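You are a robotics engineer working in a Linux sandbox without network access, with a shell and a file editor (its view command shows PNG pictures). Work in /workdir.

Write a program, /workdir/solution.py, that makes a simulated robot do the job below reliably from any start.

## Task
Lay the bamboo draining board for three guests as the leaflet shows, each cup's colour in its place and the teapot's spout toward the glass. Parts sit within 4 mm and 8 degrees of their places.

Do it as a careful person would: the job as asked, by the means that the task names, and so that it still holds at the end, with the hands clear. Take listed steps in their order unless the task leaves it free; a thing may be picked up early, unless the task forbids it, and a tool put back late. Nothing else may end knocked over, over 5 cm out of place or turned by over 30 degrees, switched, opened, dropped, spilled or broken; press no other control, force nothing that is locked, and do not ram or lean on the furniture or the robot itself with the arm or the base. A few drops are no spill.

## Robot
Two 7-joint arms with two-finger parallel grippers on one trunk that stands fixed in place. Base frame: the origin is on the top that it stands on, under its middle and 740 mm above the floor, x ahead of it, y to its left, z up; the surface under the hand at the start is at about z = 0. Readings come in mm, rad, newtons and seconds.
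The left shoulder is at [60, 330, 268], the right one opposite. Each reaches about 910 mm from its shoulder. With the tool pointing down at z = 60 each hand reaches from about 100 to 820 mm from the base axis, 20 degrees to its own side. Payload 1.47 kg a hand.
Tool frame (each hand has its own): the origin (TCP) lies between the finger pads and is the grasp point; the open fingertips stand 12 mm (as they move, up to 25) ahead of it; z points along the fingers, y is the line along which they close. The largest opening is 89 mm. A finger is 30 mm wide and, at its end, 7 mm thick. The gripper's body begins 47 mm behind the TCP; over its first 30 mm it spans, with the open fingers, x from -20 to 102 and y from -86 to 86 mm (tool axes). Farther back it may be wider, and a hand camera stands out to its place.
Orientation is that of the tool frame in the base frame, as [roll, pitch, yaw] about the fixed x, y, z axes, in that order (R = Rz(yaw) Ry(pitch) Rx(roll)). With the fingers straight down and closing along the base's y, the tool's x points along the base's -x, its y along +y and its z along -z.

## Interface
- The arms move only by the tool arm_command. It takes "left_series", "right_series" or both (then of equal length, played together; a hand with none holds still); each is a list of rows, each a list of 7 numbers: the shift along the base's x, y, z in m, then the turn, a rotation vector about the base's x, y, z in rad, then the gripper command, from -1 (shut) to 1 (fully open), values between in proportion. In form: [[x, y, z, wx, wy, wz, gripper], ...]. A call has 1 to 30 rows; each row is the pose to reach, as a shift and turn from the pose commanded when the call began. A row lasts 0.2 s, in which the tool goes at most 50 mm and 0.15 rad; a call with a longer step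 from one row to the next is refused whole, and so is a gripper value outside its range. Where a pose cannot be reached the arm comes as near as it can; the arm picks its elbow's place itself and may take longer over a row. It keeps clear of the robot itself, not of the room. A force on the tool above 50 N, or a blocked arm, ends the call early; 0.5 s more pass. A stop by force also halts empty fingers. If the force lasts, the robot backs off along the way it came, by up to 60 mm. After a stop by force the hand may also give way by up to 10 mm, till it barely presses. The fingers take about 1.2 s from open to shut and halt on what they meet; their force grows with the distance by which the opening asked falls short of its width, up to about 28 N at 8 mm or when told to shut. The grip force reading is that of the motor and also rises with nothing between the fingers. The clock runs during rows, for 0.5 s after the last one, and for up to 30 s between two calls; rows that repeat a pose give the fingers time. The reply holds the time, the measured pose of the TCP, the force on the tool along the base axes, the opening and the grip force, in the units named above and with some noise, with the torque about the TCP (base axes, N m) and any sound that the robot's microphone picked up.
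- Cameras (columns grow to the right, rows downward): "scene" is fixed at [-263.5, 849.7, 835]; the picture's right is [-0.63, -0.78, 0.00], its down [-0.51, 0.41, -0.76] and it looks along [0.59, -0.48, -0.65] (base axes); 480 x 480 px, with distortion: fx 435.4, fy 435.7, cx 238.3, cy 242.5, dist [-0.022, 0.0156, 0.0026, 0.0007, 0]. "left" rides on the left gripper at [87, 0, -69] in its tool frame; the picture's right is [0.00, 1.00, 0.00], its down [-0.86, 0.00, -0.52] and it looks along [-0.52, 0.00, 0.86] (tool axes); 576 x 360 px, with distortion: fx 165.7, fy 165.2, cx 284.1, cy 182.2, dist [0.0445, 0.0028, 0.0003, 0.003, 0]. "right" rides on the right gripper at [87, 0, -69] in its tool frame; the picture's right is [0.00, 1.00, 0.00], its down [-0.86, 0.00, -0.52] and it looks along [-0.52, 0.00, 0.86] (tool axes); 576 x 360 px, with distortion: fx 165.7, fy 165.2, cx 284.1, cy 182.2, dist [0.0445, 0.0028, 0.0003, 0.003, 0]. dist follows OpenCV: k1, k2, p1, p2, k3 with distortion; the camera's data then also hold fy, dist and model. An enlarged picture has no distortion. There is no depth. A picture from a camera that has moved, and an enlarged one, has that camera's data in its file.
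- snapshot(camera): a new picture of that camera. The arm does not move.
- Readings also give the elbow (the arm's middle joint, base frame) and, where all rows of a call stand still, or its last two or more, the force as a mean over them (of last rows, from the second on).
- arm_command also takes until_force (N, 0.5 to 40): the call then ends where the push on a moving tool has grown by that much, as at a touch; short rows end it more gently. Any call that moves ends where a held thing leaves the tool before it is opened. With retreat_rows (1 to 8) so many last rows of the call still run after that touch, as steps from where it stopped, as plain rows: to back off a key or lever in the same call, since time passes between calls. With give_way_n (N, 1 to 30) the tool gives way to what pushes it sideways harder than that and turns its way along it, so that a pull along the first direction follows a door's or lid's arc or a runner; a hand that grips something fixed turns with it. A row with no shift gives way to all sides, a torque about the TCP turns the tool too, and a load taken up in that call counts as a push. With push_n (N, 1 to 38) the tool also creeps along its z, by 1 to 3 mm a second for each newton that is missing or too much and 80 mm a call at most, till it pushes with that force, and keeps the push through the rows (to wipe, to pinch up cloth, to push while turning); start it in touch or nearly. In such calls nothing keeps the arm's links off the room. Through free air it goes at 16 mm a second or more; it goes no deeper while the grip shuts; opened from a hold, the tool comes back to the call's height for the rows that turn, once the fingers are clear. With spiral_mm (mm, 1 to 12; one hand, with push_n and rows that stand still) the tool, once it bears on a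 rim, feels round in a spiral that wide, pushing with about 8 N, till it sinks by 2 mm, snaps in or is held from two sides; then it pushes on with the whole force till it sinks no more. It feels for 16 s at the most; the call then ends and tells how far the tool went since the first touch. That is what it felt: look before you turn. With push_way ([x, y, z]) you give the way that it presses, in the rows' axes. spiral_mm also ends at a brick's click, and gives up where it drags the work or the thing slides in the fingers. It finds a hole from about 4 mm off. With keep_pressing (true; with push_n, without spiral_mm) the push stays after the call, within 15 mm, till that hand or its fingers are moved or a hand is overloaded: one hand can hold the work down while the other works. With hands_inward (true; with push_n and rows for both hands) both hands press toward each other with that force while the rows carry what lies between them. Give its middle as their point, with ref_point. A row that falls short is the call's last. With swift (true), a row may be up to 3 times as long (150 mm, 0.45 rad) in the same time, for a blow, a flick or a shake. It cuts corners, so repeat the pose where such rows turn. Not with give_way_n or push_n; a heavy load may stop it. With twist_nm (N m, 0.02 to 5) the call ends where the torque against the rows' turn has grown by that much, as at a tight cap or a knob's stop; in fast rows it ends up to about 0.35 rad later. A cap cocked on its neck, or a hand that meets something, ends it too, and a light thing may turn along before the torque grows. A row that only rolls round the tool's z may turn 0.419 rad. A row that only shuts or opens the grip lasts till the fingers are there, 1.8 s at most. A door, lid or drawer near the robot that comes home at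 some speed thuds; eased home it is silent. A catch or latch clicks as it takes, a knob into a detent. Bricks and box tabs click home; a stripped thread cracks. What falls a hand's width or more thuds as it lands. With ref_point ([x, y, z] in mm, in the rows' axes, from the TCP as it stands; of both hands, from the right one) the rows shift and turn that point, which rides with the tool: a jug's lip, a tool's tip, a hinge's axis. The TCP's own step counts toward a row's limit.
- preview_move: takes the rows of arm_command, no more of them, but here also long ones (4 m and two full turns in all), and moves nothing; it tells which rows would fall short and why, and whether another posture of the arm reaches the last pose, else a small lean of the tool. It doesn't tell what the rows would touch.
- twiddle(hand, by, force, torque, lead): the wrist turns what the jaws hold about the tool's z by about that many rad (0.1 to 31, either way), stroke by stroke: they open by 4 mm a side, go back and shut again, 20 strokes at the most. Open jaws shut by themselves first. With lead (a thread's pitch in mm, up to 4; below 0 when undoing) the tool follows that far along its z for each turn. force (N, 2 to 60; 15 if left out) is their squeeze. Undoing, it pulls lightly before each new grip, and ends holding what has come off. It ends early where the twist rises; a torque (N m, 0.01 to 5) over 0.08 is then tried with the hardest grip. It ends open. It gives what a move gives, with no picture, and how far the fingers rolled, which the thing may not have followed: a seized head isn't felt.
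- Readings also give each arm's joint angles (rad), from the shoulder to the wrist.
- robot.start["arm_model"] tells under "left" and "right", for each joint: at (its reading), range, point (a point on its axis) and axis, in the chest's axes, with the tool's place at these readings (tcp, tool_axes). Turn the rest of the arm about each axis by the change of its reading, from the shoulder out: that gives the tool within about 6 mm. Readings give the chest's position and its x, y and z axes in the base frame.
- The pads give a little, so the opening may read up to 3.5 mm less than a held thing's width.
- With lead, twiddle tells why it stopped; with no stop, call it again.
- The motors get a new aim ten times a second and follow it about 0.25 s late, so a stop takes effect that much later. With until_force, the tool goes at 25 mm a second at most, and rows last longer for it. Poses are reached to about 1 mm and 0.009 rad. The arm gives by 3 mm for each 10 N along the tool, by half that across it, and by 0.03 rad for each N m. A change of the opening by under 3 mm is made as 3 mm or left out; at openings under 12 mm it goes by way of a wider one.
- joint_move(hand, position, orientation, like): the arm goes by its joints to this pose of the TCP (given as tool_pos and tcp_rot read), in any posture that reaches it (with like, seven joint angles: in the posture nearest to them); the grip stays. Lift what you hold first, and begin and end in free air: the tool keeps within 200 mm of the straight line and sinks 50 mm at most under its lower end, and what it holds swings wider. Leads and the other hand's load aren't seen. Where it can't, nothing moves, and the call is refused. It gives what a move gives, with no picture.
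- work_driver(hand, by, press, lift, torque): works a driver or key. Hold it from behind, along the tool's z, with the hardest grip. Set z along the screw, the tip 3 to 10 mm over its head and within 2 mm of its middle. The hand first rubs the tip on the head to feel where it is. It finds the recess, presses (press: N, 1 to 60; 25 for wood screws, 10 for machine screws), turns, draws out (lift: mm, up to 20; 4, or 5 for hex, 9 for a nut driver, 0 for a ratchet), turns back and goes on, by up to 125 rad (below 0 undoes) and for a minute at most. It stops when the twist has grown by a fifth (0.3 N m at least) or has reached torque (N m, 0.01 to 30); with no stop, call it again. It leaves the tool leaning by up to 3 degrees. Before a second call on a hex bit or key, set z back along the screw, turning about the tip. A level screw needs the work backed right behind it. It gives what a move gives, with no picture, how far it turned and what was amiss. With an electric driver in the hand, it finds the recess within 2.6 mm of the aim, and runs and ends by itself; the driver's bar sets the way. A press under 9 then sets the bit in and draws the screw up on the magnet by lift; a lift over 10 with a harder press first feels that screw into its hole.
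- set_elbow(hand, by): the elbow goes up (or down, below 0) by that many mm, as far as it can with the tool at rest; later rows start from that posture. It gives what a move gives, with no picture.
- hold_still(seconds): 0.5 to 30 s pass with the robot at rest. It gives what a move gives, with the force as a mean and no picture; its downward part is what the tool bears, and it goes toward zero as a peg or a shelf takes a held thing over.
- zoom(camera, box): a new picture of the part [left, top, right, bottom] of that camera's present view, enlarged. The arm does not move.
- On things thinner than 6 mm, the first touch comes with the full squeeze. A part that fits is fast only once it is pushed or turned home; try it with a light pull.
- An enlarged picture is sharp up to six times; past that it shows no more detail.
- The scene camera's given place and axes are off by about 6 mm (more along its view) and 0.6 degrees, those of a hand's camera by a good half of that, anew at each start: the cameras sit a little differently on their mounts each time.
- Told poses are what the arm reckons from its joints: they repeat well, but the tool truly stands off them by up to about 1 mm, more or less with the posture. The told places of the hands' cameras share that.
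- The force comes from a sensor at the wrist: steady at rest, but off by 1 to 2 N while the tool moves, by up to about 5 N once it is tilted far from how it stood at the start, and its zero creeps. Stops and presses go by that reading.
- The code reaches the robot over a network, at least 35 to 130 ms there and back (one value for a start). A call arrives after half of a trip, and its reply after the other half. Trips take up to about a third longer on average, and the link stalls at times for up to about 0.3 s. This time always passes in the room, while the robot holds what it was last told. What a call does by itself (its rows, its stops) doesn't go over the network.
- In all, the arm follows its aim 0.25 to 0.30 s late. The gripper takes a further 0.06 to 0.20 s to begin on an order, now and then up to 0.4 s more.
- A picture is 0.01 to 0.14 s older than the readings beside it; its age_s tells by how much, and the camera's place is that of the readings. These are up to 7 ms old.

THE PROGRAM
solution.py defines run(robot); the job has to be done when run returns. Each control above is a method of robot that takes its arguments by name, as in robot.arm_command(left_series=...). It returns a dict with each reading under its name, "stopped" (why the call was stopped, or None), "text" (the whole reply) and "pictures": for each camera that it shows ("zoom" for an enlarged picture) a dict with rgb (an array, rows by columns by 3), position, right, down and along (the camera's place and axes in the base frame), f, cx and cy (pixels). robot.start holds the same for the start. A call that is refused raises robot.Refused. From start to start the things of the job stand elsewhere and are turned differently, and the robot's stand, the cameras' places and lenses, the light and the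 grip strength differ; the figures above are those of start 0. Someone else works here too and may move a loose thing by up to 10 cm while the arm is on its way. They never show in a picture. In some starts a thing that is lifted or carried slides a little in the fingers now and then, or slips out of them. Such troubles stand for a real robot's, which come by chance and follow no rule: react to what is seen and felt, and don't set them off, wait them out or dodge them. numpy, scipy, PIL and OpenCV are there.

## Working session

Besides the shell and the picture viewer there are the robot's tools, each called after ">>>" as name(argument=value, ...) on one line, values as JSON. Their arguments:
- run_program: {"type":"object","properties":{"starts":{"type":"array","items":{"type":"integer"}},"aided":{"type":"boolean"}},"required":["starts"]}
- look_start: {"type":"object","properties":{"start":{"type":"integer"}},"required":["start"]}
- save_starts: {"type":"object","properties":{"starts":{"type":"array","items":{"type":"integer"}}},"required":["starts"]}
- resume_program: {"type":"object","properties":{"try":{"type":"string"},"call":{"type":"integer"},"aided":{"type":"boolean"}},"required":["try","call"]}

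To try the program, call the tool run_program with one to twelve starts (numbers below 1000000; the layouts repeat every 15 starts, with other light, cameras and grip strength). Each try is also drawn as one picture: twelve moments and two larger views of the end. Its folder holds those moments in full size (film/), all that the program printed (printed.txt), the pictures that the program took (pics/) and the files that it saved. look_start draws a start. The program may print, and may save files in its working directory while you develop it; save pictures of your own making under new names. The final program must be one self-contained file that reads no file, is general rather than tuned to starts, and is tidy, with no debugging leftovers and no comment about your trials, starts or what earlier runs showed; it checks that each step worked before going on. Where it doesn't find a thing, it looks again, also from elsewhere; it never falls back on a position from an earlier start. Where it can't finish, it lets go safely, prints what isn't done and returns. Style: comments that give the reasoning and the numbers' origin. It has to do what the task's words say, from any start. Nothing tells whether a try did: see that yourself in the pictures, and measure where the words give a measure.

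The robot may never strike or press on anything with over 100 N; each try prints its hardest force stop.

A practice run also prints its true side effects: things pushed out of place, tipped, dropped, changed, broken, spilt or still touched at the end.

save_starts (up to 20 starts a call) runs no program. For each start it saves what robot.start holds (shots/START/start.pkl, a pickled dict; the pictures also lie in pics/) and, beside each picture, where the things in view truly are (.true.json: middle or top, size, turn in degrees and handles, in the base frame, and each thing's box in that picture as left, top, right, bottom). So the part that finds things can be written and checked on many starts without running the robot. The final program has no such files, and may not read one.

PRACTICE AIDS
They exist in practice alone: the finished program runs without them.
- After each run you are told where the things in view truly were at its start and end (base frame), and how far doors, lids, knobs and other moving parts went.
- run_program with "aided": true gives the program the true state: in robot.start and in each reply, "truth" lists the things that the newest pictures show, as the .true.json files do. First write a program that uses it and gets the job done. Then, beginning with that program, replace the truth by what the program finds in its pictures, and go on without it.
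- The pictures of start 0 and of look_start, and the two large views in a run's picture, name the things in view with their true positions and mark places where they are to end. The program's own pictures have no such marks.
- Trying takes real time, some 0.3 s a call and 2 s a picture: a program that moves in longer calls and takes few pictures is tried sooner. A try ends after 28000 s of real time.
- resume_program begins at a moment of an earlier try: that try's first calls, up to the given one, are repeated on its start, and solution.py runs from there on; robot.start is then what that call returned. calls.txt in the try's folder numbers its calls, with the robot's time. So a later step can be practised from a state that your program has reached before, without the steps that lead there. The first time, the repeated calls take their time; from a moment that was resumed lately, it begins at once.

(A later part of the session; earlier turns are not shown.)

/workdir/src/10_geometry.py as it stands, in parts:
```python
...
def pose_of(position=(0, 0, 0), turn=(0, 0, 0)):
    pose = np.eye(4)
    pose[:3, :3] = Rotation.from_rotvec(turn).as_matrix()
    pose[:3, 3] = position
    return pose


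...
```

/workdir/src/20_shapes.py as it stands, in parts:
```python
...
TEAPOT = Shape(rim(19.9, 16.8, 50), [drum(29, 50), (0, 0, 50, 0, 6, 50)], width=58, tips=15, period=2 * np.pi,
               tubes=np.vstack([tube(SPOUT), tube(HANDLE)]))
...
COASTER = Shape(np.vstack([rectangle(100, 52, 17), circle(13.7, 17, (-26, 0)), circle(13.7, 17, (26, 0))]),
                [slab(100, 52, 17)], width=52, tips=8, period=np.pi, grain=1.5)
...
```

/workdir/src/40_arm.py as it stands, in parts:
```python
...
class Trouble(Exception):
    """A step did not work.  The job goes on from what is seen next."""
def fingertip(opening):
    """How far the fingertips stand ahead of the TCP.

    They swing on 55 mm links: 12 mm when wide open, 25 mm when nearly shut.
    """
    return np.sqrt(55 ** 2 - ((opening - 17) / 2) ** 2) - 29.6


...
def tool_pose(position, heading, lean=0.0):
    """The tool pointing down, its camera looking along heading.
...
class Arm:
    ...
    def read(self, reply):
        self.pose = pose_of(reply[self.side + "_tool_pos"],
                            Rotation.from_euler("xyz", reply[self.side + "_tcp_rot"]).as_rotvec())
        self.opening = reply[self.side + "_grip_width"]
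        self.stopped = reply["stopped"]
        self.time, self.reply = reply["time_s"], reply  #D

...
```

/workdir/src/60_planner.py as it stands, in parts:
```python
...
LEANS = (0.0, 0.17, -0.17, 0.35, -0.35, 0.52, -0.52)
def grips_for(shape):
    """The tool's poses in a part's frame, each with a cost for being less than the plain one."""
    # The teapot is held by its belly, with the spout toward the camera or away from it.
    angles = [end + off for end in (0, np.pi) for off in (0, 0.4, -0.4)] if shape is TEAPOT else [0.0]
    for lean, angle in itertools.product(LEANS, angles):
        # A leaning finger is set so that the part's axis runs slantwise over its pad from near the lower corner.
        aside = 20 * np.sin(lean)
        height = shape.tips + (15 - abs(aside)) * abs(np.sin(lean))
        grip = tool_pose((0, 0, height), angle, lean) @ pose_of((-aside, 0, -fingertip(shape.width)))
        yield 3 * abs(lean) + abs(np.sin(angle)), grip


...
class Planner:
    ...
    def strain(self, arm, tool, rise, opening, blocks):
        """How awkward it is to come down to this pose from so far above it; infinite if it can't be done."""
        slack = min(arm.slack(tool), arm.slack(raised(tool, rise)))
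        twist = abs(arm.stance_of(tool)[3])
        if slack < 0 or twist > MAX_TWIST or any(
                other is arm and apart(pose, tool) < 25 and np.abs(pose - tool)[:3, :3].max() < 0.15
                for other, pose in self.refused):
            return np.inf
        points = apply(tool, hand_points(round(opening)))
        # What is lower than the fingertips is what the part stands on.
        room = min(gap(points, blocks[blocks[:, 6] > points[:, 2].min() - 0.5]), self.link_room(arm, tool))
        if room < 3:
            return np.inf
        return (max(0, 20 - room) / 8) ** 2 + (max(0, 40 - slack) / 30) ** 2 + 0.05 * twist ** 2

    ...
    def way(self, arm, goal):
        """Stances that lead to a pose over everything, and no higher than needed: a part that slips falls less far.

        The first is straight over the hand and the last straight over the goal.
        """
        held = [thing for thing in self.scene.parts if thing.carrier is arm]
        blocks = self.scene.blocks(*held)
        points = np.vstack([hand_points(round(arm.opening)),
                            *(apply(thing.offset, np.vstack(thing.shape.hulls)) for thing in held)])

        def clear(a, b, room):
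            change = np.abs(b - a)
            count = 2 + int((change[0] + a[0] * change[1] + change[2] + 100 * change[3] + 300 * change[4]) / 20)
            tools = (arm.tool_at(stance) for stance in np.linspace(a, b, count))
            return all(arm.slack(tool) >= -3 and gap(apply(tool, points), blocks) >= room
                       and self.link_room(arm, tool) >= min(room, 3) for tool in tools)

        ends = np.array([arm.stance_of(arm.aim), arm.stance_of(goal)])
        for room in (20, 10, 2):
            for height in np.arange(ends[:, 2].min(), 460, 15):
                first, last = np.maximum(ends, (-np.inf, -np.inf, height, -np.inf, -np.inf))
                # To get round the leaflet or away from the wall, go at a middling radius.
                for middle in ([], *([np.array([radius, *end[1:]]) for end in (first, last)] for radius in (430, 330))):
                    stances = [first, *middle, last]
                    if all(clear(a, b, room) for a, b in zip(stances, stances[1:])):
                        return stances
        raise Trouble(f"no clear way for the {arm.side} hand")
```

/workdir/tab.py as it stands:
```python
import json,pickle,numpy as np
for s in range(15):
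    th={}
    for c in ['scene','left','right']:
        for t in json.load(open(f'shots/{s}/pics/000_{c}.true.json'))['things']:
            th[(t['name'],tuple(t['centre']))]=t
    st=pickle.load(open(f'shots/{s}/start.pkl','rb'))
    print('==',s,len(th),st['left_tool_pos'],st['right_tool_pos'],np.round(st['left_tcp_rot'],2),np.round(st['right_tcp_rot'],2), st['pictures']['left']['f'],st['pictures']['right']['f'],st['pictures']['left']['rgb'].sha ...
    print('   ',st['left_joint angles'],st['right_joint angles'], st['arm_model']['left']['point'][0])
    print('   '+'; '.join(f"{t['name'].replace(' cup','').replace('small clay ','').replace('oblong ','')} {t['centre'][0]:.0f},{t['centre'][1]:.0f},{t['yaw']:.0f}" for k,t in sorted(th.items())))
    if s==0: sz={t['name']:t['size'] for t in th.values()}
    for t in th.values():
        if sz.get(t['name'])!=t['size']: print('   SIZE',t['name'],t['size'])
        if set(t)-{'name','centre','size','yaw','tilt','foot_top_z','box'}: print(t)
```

```bash
cd /workdir && cat src/70_job.py dev/hooks.py dev/p1.py dev/pk.py
```

```text
# ---------------------------------------------------------------------------
# The job.
# ---------------------------------------------------------------------------

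TOUCH = 5.0         # N; the force reading is off by up to 2 N while the tool moves
SURVEY_HEIGHT = 300  # of the TCP, which keeps the fingertips over the leaflet's 265 mm
PARK_HEIGHT = 450    # over the other hand's camera, and so out of its pictures
ALL_ROUND = (-2.1, 0.0, 2.1)  # twists at which the camera's 120 degrees add up to a circle


class Job:
    def __init__(self, robot):
        self.arms = [Arm(robot, side) for side in ("left", "right")]
        self.scene = Scene()
        self.planner = Planner(self.scene, self.arms)
        self.parked = set()

    # Moving about.

    def travel(self, arm, goal):
        """Straight up, across by the joints, and straight down to the goal."""
        stances = self.planner.way(arm, goal)
        log("  travel", arm.side, np.array(stances))  #D
        self.parked.discard(arm)
        rise = stances[0][2] - arm.aim[2, 3]
        if rise > 1 and not arm.slide(raised(arm.aim, rise)):
            raise Trouble(f"the {arm.side} hand could not rise")
        for a, b in zip(stances, stances[1:]):
            # The joints bow a way by about 12 mm in 160, which is within the room left for it.
            for stance in np.linspace(a, b, 2 + int(np.hypot(*(b - a)[[0, 2]]) / 160))[1:]:
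                arm.swing(arm.tool_at(stance))
        if not arm.slide(goal):
            raise Trouble(f"the {arm.side} hand could not come down")

    def park(self, arm):
        """High up and out to its own side, as far as the wall lets it."""
        if arm not in self.parked:
            sideways = self.scene.wall.pose[1, 3] - 150 - arm.shoulder[1]
            self.travel(arm, arm.tool_at((330, min(0.9 * arm.outward, np.arcsin(np.clip(sideways / 330, -0.3, 1))), PARK_HEIGHT, 0, 0)))
            self.parked.add(arm)

    def use(self, arm):
        for other in self.arms:
            if other is not arm:
                self.park(other)

    def look_from(self, arm, x, y, height, look, twists=ALL_ROUND):
        """The pictures that look() takes as the wrist turns, from over this point or as near to it as is easy."""
        self.use(arm)
        radius, azimuth, *_ = arm.stance_of(tool_pose((x, y, height), 0))
        views = []
        for twist in sorted(twists, reverse=bool(arm.stance_of(arm.aim)[3] > 0)):
            self.travel(arm, arm.tool_at((np.clip(radius, 330, 560), azimuth, height, twist, 0)))
            views += look()
        return views

    def handiest(self, x, y):
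        return min(self.arms, key=lambda arm: abs(np.hypot(*(arm.shoulder[:2] - (x, y))) - 400))

    # Finding things.

    def look_at_board(self, arm):
        halves = ((-180, 10, -110, 110, BOARD_TOP, 100), (-10, 180, -110, 110, BOARD_TOP, 100))
        return [view for half in halves for view in arm.look_at(apply(self.scene.board.pose, corners(half)))]

    def find_board(self):
        """Nothing is known yet, so the hands stay high, each in front of its own shoulder."""
        for arm in self.arms:
            arm.slide(raised(arm.aim, max(0, SURVEY_HEIGHT + 30 - arm.aim[2, 3])))
        views = []
        for twist, azimuth in ((0, -0.4), (2, -0.3), (-2, -0.3)):
            # The hand that is farther over on the other's side makes room first.
            for arm in sorted(self.arms, key=lambda arm: arm.outward * arm.aim[1, 3]):
                arm.swing(arm.tool_at((420, azimuth * arm.outward, SURVEY_HEIGHT + 30, twist, 0)))
                views += arm.look_wide(2)
            guesses = search(BOARD, views, (100, 650, -650, 650), 3)
            # The cameras' mounts are not measured yet, so pictures disagree by some millimetres.
            pose, score, _ = best_fit(BOARD, guesses, views, FLAT * 7, (12, 8, 5, 3, 2))
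            log("board", pose[:3, 3], score)  #D
            if score > THERE:
                self.scene.lay_out(pose)
                return
        raise Trouble("the board is not to be seen")

    def survey(self):
        """Each hand looks all round from two stations on its side, and measures its mount on the board."""
        scene, views = self.scene, []
        for arm in self.arms:
            x, y = scene.board.pose[:2, 3]
            high = [view for aside in (430, 150)
                    for view in self.look_from(arm, 350, y + arm.outward * aside, SURVEY_HEIGHT, lambda: arm.look_wide(3))]
            low = self.look_from(arm, x, y, 180, lambda: self.look_at_board(arm))
            arm.mount, pose = fit_mount(BOARD, scene.board.pose, high + low)
            score, _ = support(BOARD, pose, low)
            log("mount", arm.mount[:3, 3], Rotation.from_matrix(arm.mount[:3, :3]).as_rotvec() * 1000, pose[:3, 3], np.degrees(yaw_of(pose)), score)  #D
            if score < FOUND:
                raise Trouble("the board is not where it was first seen")
            scene.board.put(pose)
            views += high
        scene.find_leaflet(views)
        scene.find(scene.parts, views, scene.table)

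    def look_for_lost(self, x, y, reach):
        """Look all round from over a point for whatever is missing."""
        lost = [part for part in self.scene.parts if part.offset is None]
        if lost:
            arm = self.handiest(x, y)
            views = self.look_from(arm, x, y, SURVEY_HEIGHT, lambda: arm.look_wide(3))
            x0, x1, y0, y1 = self.scene.table
            self.scene.find(lost, views, (max(x0, x - reach), min(x1, x + reach), max(y0, y - reach), min(y1, y + reach)))

    def look_everywhere(self):
        y = self.scene.board.pose[1, 3]
        for x, aside in ((480, -300), (480, 300), (200, 0), (250, -480), (250, 480)):
            self.look_for_lost(x, y + aside, 450)

    def check_board(self, arm, place, reach):
        """Measure the board afresh round a place on it: a hand's errors then drop out of its aim."""
        scene = self.scene
        views = arm.look_at(corners((*around(place, reach), BOARD_TOP, BOARD_TOP)))
        pose, score, seen = scene.measure(scene.board, views, 130, UPRIGHT)
        if score < FOUND or seen < 0.08:
            raise Trouble("the board is not to be seen")
        scene.board.put(pose)
        return views

    def check_neighbours(self, arm, place, thing):
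        """Someone may have moved a thing by up to 100 mm, and the hand needs some 90 mm round it."""
        scene = self.scene
        views = arm.look_at(corners((*around(place, 170), 0, 50)))
        for other in scene.known(thing, scene.stand, scene.wall, scene.leaflet):
            if other.carrier is None and gap(place[None, :3, 3] * (1, 1, 0), np.array(other.blocks())) < 100:
                _, score, seen = scene.measure(other, views, 6, FLAT)
                if score < THERE and seen > 0.5:
                    self.look_nearby(other, views)

    def look_nearby(self, thing, views):
        """Search these pictures for a thing that is not where it was; tells whether it turned up."""
        scene, last, carrier = self.scene, thing.pose, thing.carrier
        if thing is scene.board:
            pose, score, seen = scene.measure(thing, views, 130, FLAT)
            found = score > FOUND and seen > 0.3
            thing.put(pose if found else last)
            return found
        thing.put(None)
        scene.find([thing], views, around(last, 140))
        if thing.offset is None:
            thing.put(last, carrier)
            return False
        return True

    def sight(self, arm, thing, freedom):
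        """Measure a part from close by.  If it is gone, look for it, and have the step begun again."""
        scene, last = self.scene, thing.pose
        pose, score, seen = scene.measure(thing, arm.look_at(thing.points * 1.2 - 0.2 * thing.points.mean(axis=0)), 12, freedom)
        if score > THERE and seen > 0.25:
            thing.put(pose, thing.carrier)
            return
        if not self.look_nearby(thing, arm.look_wide(2)):
            scene.forget(thing)
            self.look_for_lost(*last[:2, 3], 250)
        raise Trouble(f"the {thing.name} is not where it was")

    # Handling a part.

    def lower(self, arm, tool):
        """Come down feeling for a touch; what is met on the way is left again at once."""
        if not arm.slide(tool, 5, until_force=TOUCH):
            log("  stopped", arm.stopped, (arm.pose - tool)[:3, 3])  #D
            arm.slide(raised(arm.aim, 20))
            raise Trouble(f"the {arm.side} hand met something")

    def pick(self, thing, plan):
        arm, shape, planned = plan.arm, thing.shape, levelled(thing.pose)
        grip = inverse(planned) @ plan.pick
        freedom = ASKEW if tilt_of(thing.pose) > 0.03 else UPRIGHT
        self.use(arm)
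        try:
            self.travel(arm, raised(plan.pick, hover_height(shape)))
            if not arm.reaches(plan.pick):
                raise Trouble(f"the {thing.name} is out of reach that way")
        except Trouble:
            self.planner.refused.append((arm, plan.pick))
            raise
        self.check_neighbours(arm, planned, thing)
        arm.asked = shape.width + OPEN_TO_PICK
        # Look from the hover, from just over the part, and with the fingers round it.
        for rise in (shape.height - shape.tips + 10, 0):
            self.sight(arm, thing, freedom if rise == 0 or freedom is ASKEW else FLAT)
            tool = shape.turned_like(levelled(thing.pose), planned) @ grip
            if apart(tool, plan.pick) > 10 or self.planner.strain(arm, tool, 0, arm.asked, self.scene.blocks(thing)) == np.inf:
                raise Trouble(f"things have moved round the {thing.name}")
            self.lower(arm, raised(tool, rise))
        self.sight(arm, thing, freedom)
        self.scene.measure(thing, arm.look_at(thing.points), 5, ASKEW)  #D
        arm.grip(0)
        log("  gripped", arm.opening, "offset", (inverse(arm.pose) @ thing.pose)[:3, 3])  #D
        if abs(arm.opening - (shape.width - 1.5)) > 4:
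            arm.grip(shape.width + OPEN_TO_PICK)
            raise Trouble(f"the fingers did not close on the {thing.name} as they should")
        thing.put(thing.pose, arm)
        self.check_hold(arm, thing)
        arm.slide(raised(arm.aim, 20), 7)
        self.check_hold(arm, thing)

    def check_hold(self, arm, thing):
        """Measure how a part sits in the fingers, where it may have slid."""
        if arm.opening < thing.shape.width - 8:
            raise Trouble(f"the {thing.name} slipped out of the fingers")
        pose, score, _ = self.scene.measure(thing, arm.look_at(thing.points * 1.2 - 0.2 * thing.points.mean(axis=0)), 10, ASKEW)
        if score < THERE:
            raise Trouble(f"the {thing.name} is not to be seen in the fingers")
        thing.put(pose, arm)

    def goal_seen(self, arm, thing, spot, reach):
        """Where the held part is to go, by a fresh look."""
        if spot is not None:
            return spot
        self.check_board(arm, thing.goal, reach)
        base = thing.base
        if base is not self.scene.board:
            pose, score, seen = self.scene.measure(base, arm.look_at(base.points), 3, FLAT)
            if seen > 0.35 and score < THERE:
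                raise Trouble(f"the {base.name} is not where it was")
            if seen > 0.35 and score > 0.65:
                base.put(pose, base.carrier)
        return thing.goal

    def place(self, thing, spot):
        """Set the held part into its seat, or down on this spot of the table."""
        arm, shape, planner = thing.carrier, thing.shape, self.planner
        sink = thing.sink if spot is None else 0
        goal = thing.goal if spot is None else spot
        for _ in range(3):
            strain, tool = planner.best_place(arm, thing, goal, inverse(thing.offset))
            if strain == np.inf:
                raise Trouble(f"no room to set the {thing.name} down")
            try:
                self.travel(arm, raised(tool, sink + HOVER))
            except Trouble:
                planner.refused.append((arm, tool))
                raise
            self.check_hold(arm, thing)
            planned, goal = goal, self.goal_seen(arm, thing, spot, 150)
            if apart(planned, goal) < 10:
                break
        self.check_neighbours(arm, goal, thing)

        def aim():
            return shape.turned_like(goal, thing.pose) @ inverse(thing.offset)

        self.lower(arm, raised(aim(), sink + 5))
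        for attempt in range(4):
            self.check_hold(arm, thing)
            goal = self.goal_seen(arm, thing, spot, 110)
            arm.slide(raised(aim(), sink + 2))
            log("  over", (inverse(goal) @ thing.pose)[:3, 3], "tool err", (arm.pose - arm.aim)[:3, 3])  #D
            arm.slide(raised(aim(), -8), 2, until_force=TOUCH - 1)
            log("  down", (inverse(goal) @ thing.pose)[:3, 3], arm.stopped)  #D
            if thing.pose[2, 3] - goal[2, 3] < 2.5:
                break
            arm.slide(raised(arm.aim, 5))
        self.let_go(arm, thing, goal, spot is None)

    def let_go(self, arm, thing, goal, on_base):
        pose = thing.shape.turned_like(thing.pose, goal)
        arm.grip(thing.shape.width + OPEN_TO_LEAVE)
        thing.put(pose, thing.base if on_base else None)
        # Slowly at first, in case the part clings to a pad.
        arm.slide(raised(arm.aim, thing.shape.height - thing.shape.tips + 15), 12)
        if on_base:
            self.check_board(arm, goal, 110)
        self.sight(arm, thing, ASKEW)
        log("  left", (inverse(thing.goal if on_base else goal) @ thing.pose)[:3, 3], "home", thing.is_home)  #D

    def lay(self, thing):
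        """Bring one part to its place; after any trouble, begin again from what is then seen."""
        for _ in range(6):
            if thing.is_home or not thing.base.is_home:
                return
            try:
                if thing.offset is None:
                    self.look_everywhere()
                    if thing.offset is None:
                        return
                plan = self.planner.plan(thing)
                log(thing.name, "plan", plan.cost, plan.arm.side, plan.arm.stance_of(plan.pick), None if plan.spot is None else plan.spot[:2, 3], "t", plan.arm.time)  #D
                self.pick(thing, plan)
                self.place(thing, plan.spot)
            except Trouble as trouble:
                print(trouble)
                log("TROUBLE", trouble)  #D
                if isinstance(thing.carrier, Arm):
                    raise

    def work(self):
        self.find_board()
        self.survey()
        self.look_everywhere()
        for part in self.scene.parts:
            self.lay(part)
        for arm in self.arms:
            self.park(arm)


def run(robot):
    job = Job(robot)
    try:
        job.work()
    except Trouble as trouble:
        print(trouble)
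    print("Not done:", [part.name for part in job.scene.parts if not part.is_home])

import pickle as _pk, time as _tm
_LOG = open('log.txt', 'w')
def log(*a):
    print(*[np.round(x, 2).tolist() if isinstance(x, np.ndarray) else (round(float(x), 2) if isinstance(x, (float, np.floating)) else x) for x in a], file=_LOG); _LOG.flush()
def save_views(name, views, **extra):
    _pk.dump(dict(views=[dict(rgb=v.rgb, tool=v.tool, told=v.told, camera=v.camera, f=v.f, centre=v.centre, free=np.packbits(v.free)) for v in views], **extra), open(name + '.pkl', 'wb'))
# offline planning on the 15 layouts
import sys; sys.path.insert(0,'/workdir/dev')
from pk import *
import time, json
class R: pass
EXTRA={3:[('stone pot rest',132,540,0)],5:[('green aroma cup',220,-520,0)],6:[('stone pot rest',139,475,0)],10:[('oblong coaster',167,297,0),('green aroma cup',130,-100,0)]}
def scene_for(s):
    r=R(); r.start=pickle.load(open(f'shots/{s}/start.pkl','rb')); T={}
    for f in glob.glob(f'shots/{s}/pics/*.true.json'):
        j=json.load(open(f)); j=j if isinstance(j,list) else j.get('things',j)
        for t in j: T[(t['name'],tuple(t['centre']))]=t
    T=[(t['name'],*t['centre'][:2],t['yaw']) for t in T.values()]+EXTRA.get(s,[])
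    job=Job(r); sc=job.scene; b=[t for t in T if 'board' in t[0]][0]; sc.lay_out(upright(b[1],b[2],0,np.radians(b[3])))
    sc.leaflet.put(upright(*{2:(537,-218),6:(549,61),12:(533,292),13:(546,56),7:(546,237)}.get(s,(545,b[2])),0,-np.pi/2))
    for p in sc.parts:
        key=p.name.split()[-1] if 'cup' not in p.name.split()[-1] else p.name
        t=[t for t in T if key in t[0]]
        if t: T.remove(t[0]); p.put(upright(t[0][1],t[0][2],0,np.radians(t[0][3])))
    return job
if __name__=='__main__':
  for s in map(int,sys.argv[1:]):
    job=scene_for(s); sc=job.scene; pl=job.planner; out=[]; t0=time.time()
    for a in job.arms: a.aim=a.pose=a.tool_at((330,0,450,0,0))
    for p in sc.parts:
        if p.pose is None: p.put(p.goal,p.base); out.append('?'); continue
        for k in range(3):
            try:
                P=pl.plan(p); a=P.arm; hv=raised(P.pick,hover_height(p.shape)); w0=pl.way(a,hv); a.aim=a.pose=P.pick; a.opening=p.shape.width; p.put(p.pose,a); a.aim=a.pose=raised(P.pick,20)
                g=p.goal if P.spot is None else P.spot; st,tool=pl.best_place(a,p,g,inverse(p.offset)); w=pl.way(a,raised(tool,p.sink+HOVER)); a.aim=a.pose=raised(tool,50)
                p.put(g,p.base if P.spot is None else None); S=a.stance_of(P.pick)
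                out.append(f"{p.name.split()[-2 if 'cup' in p.name.split()[-1] else -1][:3]}:{a.side[0]}{P.cost:.1f}"+(f"L{S[4]:.2f}" if abs(S[4])>.01 else '')+(f"h{w[0][2]-P.pick[2,3]:.0f}" if w[0][2]-P.pick[2,3]>135 else '')+('v' if len(w)>2 else '')+('' if P.spot is None else f'->{P.spot[:2,3].round().tolist()}'))
            except Trouble as e:
                out.append(f'FAIL({e})'); p.put(p.goal,p.base)
            if p.is_home: break
    print(s,f'{time.time()-t0:.0f}s',*out)
import pickle, numpy as np, cv2, sys
sys.path.insert(0,'/workdir')
import glob
_ns={}
exec(''.join(open(f).read() for f in sorted(glob.glob('/workdir/src/*.py'))),globals())
def mkview(d):
    pic=dict(rgb=d['rgb'],position=d['told'][:3,3],right=d['told'][:3,0],down=d['told'][:3,1],along=d['told'][:3,2],f=d['f'],cx=d['centre'][0],cy=d['centre'][1])
    v=View(pic,d['tool'],88.9,inverse(d['told'])@d['camera'])
    v.free=np.unpackbits(d['free'])[:v.free.size].reshape(v.free.shape)
    return v
def loadpk(p):
    d=pickle.load(open(p,'rb')); d['views']=[mkview(x) for x in d['views']]; return d
def draw(v,outs,scale=2,mask=True):
    im=cv2.resize(v.rgb,None,fx=scale,fy=scale,interpolation=cv2.INTER_CUBIC).copy()
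    if mask:
        m=cv2.resize(v.free,None,fx=scale,fy=scale,interpolation=cv2.INTER_NEAREST)
        e=cv2.morphologyEx(m,cv2.MORPH_GRADIENT,np.ones((2,2),np.uint8))>0; im[e]=(255,0,255)
    for o in outs:
        px,d=v.project(o[:,:3])
        for p in px[d>5]:
            cv2.circle(im,tuple(np.round(((p+.5)*scale-.5)*16).astype(int)),16,(0,255,0),-1,cv2.LINE_AA,4)
    return im
def sheet(ims,cols,out):
    h=max(i.shape[0] for i in ims); w=max(i.shape[1] for i in ims)
    rows=(len(ims)+cols-1)//cols; S=np.zeros((rows*h,cols*w,3),np.uint8)
    for k,i in enumerate(ims): S[k//cols*h:k//cols*h+i.shape[0],k%cols*w:k%cols*w+i.shape[1]]=i
    cv2.imwrite(out,S[...,::-1])
def log(*a):
    if VERBOSE[0]: print(*[np.round(x, 2).tolist() if isinstance(x, np.ndarray) else (round(float(x), 2) if isinstance(x, (float, np.floating)) else x) for x in a])
VERBOSE=[True]
```

View /workdir/start0/pics/000_scene.png

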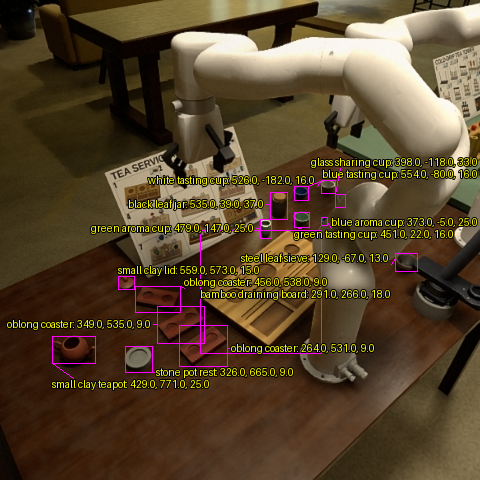

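```bash
cd /workdir && python3 tab.py 2>/dev/null | head -120; python3 dev/p1.py 11 9
```

```text
== 0 16 [419.1, 404.9, 348.0] [389.0, -43.1, 301.8] [3.14 0.   3.14] [-3.14  0.   -3.14] 165.7 165.7 (360, 576, 3) (480, 480, 3)
    [-0.953, -0.468, 0.574, 2.059, 0.248, 1.485, 2.691] [0.627, -0.145, 0.084, 1.986, 0.012, 1.3, -2.435] [60.0, 330.0, 0.0]
   bamboo draining board 291,266,-81; black leaf jar 535,39,-3; blue aroma 373,-5,-133; blue tasting 554,-80,-118; glass sharing 398,-118,122; green aroma 479,147,91; green tasting 451,22,-96; coaster 264,531,92; coaster 349,535,-91; coaster 456,538,-142; lid 559,573,-71; teapot 429,771,-140; steel leaf sieve 129,-67,-58; stone pot rest 326,665,91; white aroma 308,-218,62; white tasting 526,-182,118
== 1 16 [437.4, 150.6, 280.0] [347.4, -181.3, 346.7] [3.14 0.   3.14] [-3.14  0.    3.14] 165.7 165.7 (360, 576, 3) (480, 480, 3)
    [0.695, -0.208, -0.227, 2.107, -0.054, 1.237, -2.658] [1.084, -0.593, -0.431, 2.178, -0.236, 1.513, -2.409] [60.0, 330.0, 0.0]
   bamboo draining board 320,60,-90; black leaf jar 480,-100,171; blue aroma 535,-233,-10; blue tasting 382,-257,94; glass sharing 253,-264,-45; green aroma 471,-262,25; green tasting 466,-190,1; coaster 117,9,73; coaster 153,167,-94; coaster 460,295,-174; lid 519,403,-159; teapot 480,579,22; steel leaf sieve 555,-331,-170; stone pot rest 629,405,-143; white aroma 112,-123,53; white tasting 359,-417,-54
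== 2 16 [502.7, -22.9, 275.4] [68.7, -730.5, 357.7] [3.14 0.   3.14] [ 3.14  0.   -3.14] 165.7 165.7 (360, 576, 3) (480, 480, 3)
    [0.513, 0.314, 0.194, 1.51, -0.061, 1.325, -2.429] [-1.531, -0.258, -0.016, 1.939, -0.003, 1.463, 1.595] [60.0, 330.0, 0.0]
   bamboo draining board 320,-240,-90; black leaf jar 441,-486,12; blue aroma 308,-473,104; blue tasting 558,-599,-178; glass sharing 205,-671,107; green aroma 126,-575,70; green tasting 292,-540,109; coaster 99,-95,-33; coaster 361,44,5; coaster 478,-110,102; lid 479,-9,-156; teapot 427,159,132; steel leaf sieve 366,-722,163; stone pot rest 121,114,151; white aroma 479,-336,3; white tasting 159,-497,-11
== 3 16 [365.5, 139.4, 332.8] [422.2, -189.5, 293.3] [3.14 0.   3.14] [3.14 0.   3.14] 165.7 165.7 (360, 576, 3) (480, 480, 3)
    [1.072, -0.447, -0.405, 2.133, -0.173, 1.426, -2.416] [1.414, -0.506, -0.85, 2.147, -0.382, 1.361, -2.428] [60.0, 330.0, 0.0]
   bamboo draining board 318,170,-92; black leaf jar 382,-84,-77; blue aroma 133,88,-32; blue tasting 357,-192,-30; glass sharing 99,-21,-99; green aroma 496,63,-171; green tasting 439,-182,-72; leaflet 644,160,-90; coaster 289,463,-79; coaster 394,432,-98; coaster 498,347,83; lid 442,567,-145; teapot 301,606,127; steel leaf sieve 555,-173,-114; white aroma 469,183,-16; white tasting 485,-322,175
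   SIZE leaflet [420.0, 193.0, 265.0]
== 4 16 [458.9, -52.1, 227.8] [398.4, -501.8, 264.4] [ 3.14 -0.   -3.14] [3.14 0.   3.14] 165.7 165.7 (360, 576, 3) (480, 480, 3)
    [0.565, 0.284, 0.227, 1.688, -0.068, 1.178, -2.33] [-1.222, -0.421, 0.649, 2.257, 0.265, 1.237, 2.438] [60.0, 330.0, 0.0]
   bamboo draining board 320,-90,-90; black leaf jar 508,-479,14; blue aroma 493,-332,-152; blue tasting 366,-411,-163; glass sharing 157,-432,90; green aroma 485,-256,-134; green tasting 238,-346,-160; coaster 112,142,-130; coaster 196,287,96; coaster 434,194,-114; lid 374,334,-125; teapot 576,241,68; steel leaf sieve 384,-559,57; stone pot rest 113,-25,-5; white aroma 493,-190,-146; white tasting 251,-553,-7
== 5 16 [460.0, -54.6, 228.0] [408.0, -494.5, 252.8] [-3.14  0.   -3.14] [-3.14  0.   -3.14] 165.7 165.7 (360, 576, 3) (480, 480, 3)
    [0.653, 0.286, 0.129, 1.679, -0.04, 1.176, -2.347] [-1.274, -0.415, 0.73, 2.267, 0.293, 1.208, 2.447] [60.0, 330.0, 0.0]
   bamboo draining board 288,-120,-92; black leaf jar 454,-224,153; blue aroma 580,-402,106; blue tasting 435,-464,15; glass sharing 334,-613,2; green tasting 470,-329,-157; leaflet 644,-140,-90; coaster 287,181,-84; coaster 391,142,-166; coaster 429,244,-24; lid 537,361,-7; teapot 107,120,-92; steel leaf sieve 595,-507,89; stone pot rest 383,398,152; white aroma 495,-31,65; white tasting 276,-434,-9
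   SIZE leaflet [420.0, 193.0, 265.0]
== 6 16 [437.7, 150.0, 284.5] [394.9, -240.9, 283.6] [-3.14  0.    3.14] [ 3.14  0.   -3.14] 165.7 165.7 (360, 576, 3) (480, 480, 3)
    [0.698, -0.208, -0.23, 2.093, -0.049, 1.251, -2.655] [1.311, -0.709, -0.796, 2.283, -0.49, 1.421, -2.41] [60.0, 330.0, 0.0]
   bamboo draining board 288,43,-90; black leaf jar 484,6,84; blue aroma 231,-319,-164; blue tasting 465,-387,-102; glass sharing 207,-434,1; green aroma 493,-251,-164; green tasting 455,-128,113; leaflet 644,60,-90; coaster 265,322,49; coaster 365,434,-82; coaster 473,221,67; lid 547,338,111; teapot 662,440,-129; steel leaf sieve 131,-200,62; white aroma 682,-194,83; white tasting 294,-195,-144
   SIZE leaflet [420.0, 193.0, 265.0]
== 7 16 [389.2, 383.9, 341.1] [461.9, 37.8, 341.2] [-3.14  0.    3.14] [-3.14  0.   -3.14] 165.7 165.7 (360, 576, 3) (480, 480, 3)
    [1.307, -1.037, -0.822, 2.11, -0.707, 1.815, -2.539] [0.674, 0.241, 0.082, 1.417, -0.023, 1.484, -2.386] [60.0, 330.0, 0.0]
   bamboo draining board 316,276,-90; black leaf jar 352,1,119; blue aroma 463,-14,-111; blue tasting 519,-147,-67; glass sharing 280,-273,-43; green aroma 216,55,-41; green tasting 124,81,-159; coaster 191,553,-152; coaster 320,543,-86; coaster 676,559,90; lid 120,655,-146; teapot 454,649,-113; steel leaf sieve 408,-215,-22; stone pot rest 491,425,-79; white aroma 482,59,-45; white tasting 337,-109,42
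== 8 16 [377.8, 101.1, 329.8] [353.2, -169.6, 356.5] [-3.14  0.    3.14] [-3.14  0.   -3.14] 165.7 165.7 (360, 576, 3) (480, 480, 3)
    [0.764, -0.298, -0.119, 2.053, -0.035, 1.386, -2.487] [1.101, -0.548, -0.433, 2.122, -0.222, 1.527, -2.405] [60.0, 330.0, 0.0]
   bamboo draining board 320,60,-90; black leaf jar 475,-120,-102; blue aroma 90,65,-74; blue tasting 430,-238,-124; glass sharing 529,-399,-26; green aroma 239,-278,160; green tasting 489,-30,-81; coaster 146,506,-79; coaster 288,331,-73; coaster 381,324,-97; lid 478,331,121; teapot 506,514,-119; steel leaf sieve 372,-345,-150; stone pot rest 116,169,-147; white aroma 236,-183,-69; white tasting 226,-346,86
== 9 16 [565.7, 330.2, 254.3] [446.0, -122.8, 279.0] [-3.14  0.   -3.14] [3.14 0.   3.14] 165.7 165.7 (360, 576, 3) (480, 480, 3)
    [1.925, -0.864, -1.442, 1.778, -0.855, 1.532, -2.546] [0.738, -0.138, -0.232, 2.039, -0.033, 1.237, -2.621] [60.0, 330.0, 0.0]
   bamboo draining board 320,160,-90; black leaf jar 491,116,99; blue aroma 231,-251,-144; blue tasting 367,-374,110; glass sharing 530,-144,-176; green aroma 105,-13,22; green tasting 162,-116,-67; coaster 154,467,-94; coaster 262,581,-89; coaster 354,463,-100; lid 524,410,95; teapot 506,581,-87; steel leaf sieve 283,-155,87; stone pot rest 253,398,-180; white aroma 268,-59,-18; white tasting 378,-132,13
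== 10 15 [462.6, 20.5, 253.1] [336.6, -317.9, 348.0] [ 3.14  0.   -3.14] [ 3.14 -0.01 -3.14] 165.7 165.7 (360, 576, 3) (480, 480, 3)
    [0.421, 0.113, 0.248, 1.834, -0.03, 1.196, -2.464] [1.134, -0.953, -0.614, 2.241, -0.489, 1.735, -2.482] [60.0, 330.0, 0.0]
   bamboo draining board 320,10,-90; black leaf jar 355,-347,72; blue aroma 486,-217,154; blue tasting 251,-306,-128; glass sharing 224,-397,-18; green tasting 168,-247,-80; leaflet 646,19,-90; coaster 345,250,178; coaster 500,299,31; lid 355,445,59; teapot 519,430,-78; steel leaf sieve 373,-453,8; stone pot rest 339,334,-92; white aroma 377,-230,111; white tasting 434,-298,-171
   SIZE leaflet [420.0, 193.0, 265.0]
== 11 16 [411.1, 212.2, 322.5] [437.2, -152.5, 256.4] [-3.14  0.   -3.14] [-3.14  0.    3.14] 165.7 165.7 (360, 576, 3) (480, 480, 3)
    [0.654, -0.387, -0.272, 2.136, -0.101, 1.381, -2.721] [1.456, -0.332, -0.911, 2.157, -0.281, 1.208, -2.466] [60.0, 330.0, 0.0]
   bamboo draining board 306,141,-93; black leaf jar 510,-104,81; blue aroma 298,-145,179; blue tasting 621,-174,9; glass sharing 394,-183,58; green aroma 117,17,-176; green tasting 494,74,106; coaster 211,410,-98; coaster 347,420,91; coaster 512,538,109; lid 465,357,-90; teapot 421,693,146; steel leaf sieve 375,-316,-139; stone pot rest 384,524,14; white aroma 142,-171,-18; white tasting 542,-286,33
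== 12 16 [357.8, 342.3, 328.9] [462.5, -8.5, 276.6] [-3.14  0.    3.14] [-3.14  0.   -3.14] 165.7 165.7 (360, 576, 3) (480, 480, 3)
    [-0.771, -0.735, 0.494, 2.286, 0.325, 1.531, 2.735] [0.511, 0.129, 0.175, 1.747, -0.024, 1.269, -2.45] [60.0, 330.0, 0.0]
   bamboo draining board 380,271,-95; black leaf jar 197,69,164; blue aroma 228,-160,105; blue tasting 284,-66,73; glass sharing 436,-97,-167; green aroma 165,235,27; green tasting 141,-36,102; coaster 277,757,15; coaster 370,587,89; coaster 477,529,90; lid 600,586,37; teapot 77,540,63; steel leaf sieve 418,-235,-119; stone pot rest 287,630,54; white aroma 413,1,-26; white tasting 521,-51,-107
== 13 16 [376.1, 107.6, 302.2] [331.2, -208.2, 358.3] [-3.14 -0.   -3.14] [-3.14 -0.   -3.13] 165.7 165.7 (360, 576, 3) (480, 480, 3)
    [1.038, -0.337, -0.367, 2.143, -0.12, 1.319, -2.417] [1.047, -0.681, -0.41, 2.196, -0.255, 1.588, -2.429] [60.0, 330.0, 0.0]
   bamboo draining board 294,96,-83; black leaf jar 51,-92,152; blue aroma 236,-200,-38; blue tasting 603,-211,51; glass sharing 274,-367,-139; green aroma 495,-50,140; green tasting 300,-470,31; coaster 186,392,-41; coaster 483,161,-97; coaster 522,343,108; lid 480,522,19; teapot 364,515,-112; steel leaf sieve 511,-342,142; stone pot rest 333,399,-165; white aroma 318,-258,8; white tasting 443,-168,-112
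== 14 16 [439.2, 145.4, 263.6] [355.7, -163.3, 333.2] [ 3.14 -0.   -3.14] [3.14 0.   3.14] 165.7 165.7 (360, 576, 3) (480, 480, 3)
    [0.695, -0.185, -0.225, 2.131, -0.044, 1.194, -2.651] [1.035, -0.524, -0.394, 2.183, -0.194, 1.449, -2.429] [60.0, 330.0, 0.0]
   bamboo draining board 320,160,-90; black leaf jar 439,-101,-108; blue aroma 361,-88,-83; blue tasting 487,-322,-78; glass sharing 176,-285,103; green aroma 401,-217,-175; green tasting 576,-292,120; coaster 103,132,-121; coaster 179,453,-61; coaster 412,599,75; lid 517,453,3; teapot 276,639,-95; steel leaf sieve 120,-30,97; stone pot rest 403,412,48; white aroma 489,72,-9; white tasting 520,-112,90
11 6s jar:l0.0v res:l0.0v gla:l0.0 tea:l0.2v sie:r0.0 lid:l0.0 coa:r1.1L-0.35 coa:l0.4 coa:l2.4L-0.52v aro:r0.1 aro:l0.0 aro:l0.0 tas:r0.2v tas:r0.0 tas:r0.0v
9 5s jar:l0.2 res:l0.8L0.17 gla:r0.0v tea:l0.3 sie:l0.0 lid:l0.1v coa:l1.3L0.35 coa:l0.3 coa:l2.4L-0.52v aro:l1.4L0.17 aro:l0.0 aro:l0.0 tas:r0.3 tas:r0.0v tas:r0.0
```

```bash
cd /workdir && python3 - <<'E'
import re
p='src/60_planner.py'; s=open(p).read()
s=s.replace('''    angles = [end + off for end in (0, np.pi) for off in (0, 0.4, -0.4)] if shape is TEAPOT else [0.0]
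    for lean, angle in itertools.product(LEANS, angles):
''','''    angles = [end + off for end in (0, np.pi) for off in (0, 0.4, -0.4)] if shape is TEAPOT else [0.0]
    # A coaster can be held toward one end, as far as the 30 mm pads stay on it.
    shifts = (0, 17, -17, 34, -34) if shape is COASTER else [0]
    for lean, angle, shift in itertools.product(LEANS, angles, shifts):
''')
s=s.replace('''        grip = tool_pose((0, 0, height), angle, lean) @ pose_of((-aside, 0, -fingertip(shape.width)))
        yield 3 * abs(lean) + abs(np.sin(angle)), grip''','''        grip = tool_pose((shift, 0, height), angle, lean) @ pose_of((-aside, 0, -fingertip(shape.width)))
        yield 6 * abs(lean) + abs(np.sin(angle)) + (shift / 25) ** 2, grip''')
s=s.replace("(max(0, 20 - room) / 8) ** 2","(max(0, 15 - room) / 10) ** 2")
old=s[s.index("        for room in (20, 10, 2):"):s.index('        raise Trouble(f"no clear way')]
new='''        # To get round the leaflet or away from the wall, go at a middling radius, if that saves 90 mm of height.
        options = sorted(itertools.product(np.arange(ends[:, 2].min(), 460, 15), (0, 430, 330)),
                         key=lambda option: option[0] + 90 * bool(option[1]))
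        for room, (height, radius) in itertools.product((20, 10, 2), options):
            first, last = np.maximum(ends, (-np.inf, -np.inf, height, -np.inf, -np.inf))
            stances = [first, *(np.array([radius, *end[1:]]) for end in (first, last) if radius), last]
            if all(clear(a, b, room) for a, b in zip(stances, stances[1:])):
                return stances
'''
s=s.replace(old,new)
open(p,'w').write(s)
E
(python3 dev/p1.py 0 1 2 3 4 5 6 > /tmp/a.txt 2>&1 &) ; python3 dev/p1.py 7 8 9 10 11 12 13 14 > /tmp/b.txt 2>&1; sleep 5; cat /tmp/a.txt /tmp/b.txt
```

```text
0 10s jar:l0.2 res:l0.0 gla:r0.0 tea:l0.2 sie:l0.0 lid:l0.0v coa:l3.5h140->[170.0, -114.0] coa:r1.3L-0.17 coa:l2.3L0.35h140 coa:l0.6h140 aro:r1.9L-0.17h140 aro:r0.0v aro:r0.0 tas:r0.5h140 tas:r0.0 tas:r0.0
1 5s jar:l0.1 res:l0.0v gla:l0.0 tea:l0.0v sie:r0.0 lid:l0.0 coa:r3.1L0.17h140 coa:l0.0h140 coa:r1.1 aro:r0.0h140 aro:l0.0 aro:r0.0 tas:r0.0h140 tas:r0.0h140 tas:l0.0
2 5s jar:r0.0 res:r0.0 gla:r0.0 tea:r0.2 sie:r0.0 lid:r0.0 coa:l0.0 coa:l5.3L-0.35h140 coa:l1.5v aro:r0.0h140 aro:r0.4h140 aro:r1.0L0.17 tas:r0.0h140 tas:r1.4L0.17 tas:r1.3L0.17
3 5s jar:l0.0 res:l1.0L0.17 gla:l1.6L0.17h140 tea:l0.2 sie:r0.0 lid:l0.0 FAIL(no hand has room to move the green cups' coaster) coa:l0.1 coa:l0.7h140 aro:r0.1 aro:r0.1h140 aro:l0.0 tas:r0.0h140 tas:r0.0h140 tas:r0.0
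4 6s jar:r0.0v res:l1.1L0.17h140 gla:r2.6L0.35 tea:l0.1h185 sie:r0.0 lid:l0.0 coa:r0.0 coa:r0.0 coa:r1.2h140 aro:r0.0h140 aro:r0.0h140 aro:r0.0 tas:l0.7 tas:r0.0 tas:r0.7
5 5s jar:r0.0 res:l0.0 gla:r0.0 tea:r0.0 sie:r0.0 lid:l0.0 coa:r0.0 coa:l0.0v coa:l0.6v aro:r0.0h140 aro:r0.0 aro:r1.0L0.17h140 tas:r0.0h140 tas:r0.3 tas:r2.0L0.17
6 7s jar:l0.0 res:l2.1L0.35 gla:r2.0L0.17 tea:l0.3v sie:l0.0h140 lid:l0.0v coa:r0.1 coa:l0.1h140 coa:l0.7h140 aro:r0.0 aro:r2.2L0.35h245v aro:l0.0 tas:r0.0h140 tas:l0.0 tas:r0.0
7 6s jar:l0.0 res:l0.2 gla:l0.0 tea:l0.2 sie:r0.0 lid:l0.0 coa:l2.3L0.17 coa:l2.4L0.35 coa:l0.7v aro:l1.0 aro:r0.0 aro:r0.0v tas:r1.2L-0.17v tas:r0.0 tas:r0.0
8 6s jar:l0.0 res:r0.0h275 gla:r0.0 tea:l0.3 sie:r0.0 lid:l0.0 coa:l1.6L0.17 coa:r0.7 coa:l0.7h140 aro:l0.1 aro:l0.0 aro:r0.0 tas:r0.2h140 tas:l0.6 tas:r0.0
9 5s jar:l0.0 res:l1.3L0.17 gla:r0.0 tea:l0.3 sie:l0.0 lid:l0.0h140 coa:l2.3L0.35 coa:l0.1 coa:l0.7h140 aro:r1.0 aro:l0.0 aro:l0.0 tas:r0.3 tas:r0.0h140 tas:r0.0
10 6s jar:r0.0 res:l0.0 gla:l2.1L-0.35 tea:l0.2 sie:r0.0 lid:l0.0 coa:l0.2 coa:l0.0h140 FAIL(no clear way for the right hand) aro:l0.0 aro:r0.0h140 aro:r0.0h140 tas:l0.2h230 tas:r0.0 tas:l0.0
11 6s jar:l0.0 res:l0.0 gla:l0.0 tea:l0.2 sie:r0.0 lid:l0.0 coa:r2.0L-0.17 coa:l0.1 coa:l0.7h140 aro:r0.1 aro:l0.0 aro:l0.0 tas:r0.2h140 tas:r0.0 tas:r0.0v
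12 6s jar:l0.0 res:l0.0 gla:r0.0 tea:l1.2L0.17 sie:r0.0 lid:l0.0v coa:l0.1 coa:l0.1 coa:l0.7h140 aro:l2.4L0.35 aro:l0.0h140 aro:l0.0 tas:l0.1 tas:r0.0 tas:r0.0
13 8s jar:l0.0 res:l0.0 gla:r1.0L0.17 tea:l0.3 sie:r0.0 lid:l0.0 coa:r2.4L-0.35 coa:r0.3h140 coa:l0.8h140 aro:r0.0h140 aro:l0.0 aro:l0.0 tas:r0.0h140 tas:l0.0 tas:r1.2L0.17v
14 6s jar:l0.0 res:l0.0 gla:l1.1L0.17h230 tea:l0.2v sie:l0.1 lid:l0.0 coa:r0.0 coa:l3.4L0.52 coa:l0.7h140 aro:r0.0v aro:r0.0h140 aro:r0.0 tas:r0.0h200 tas:r0.0 tas:r0.0
```

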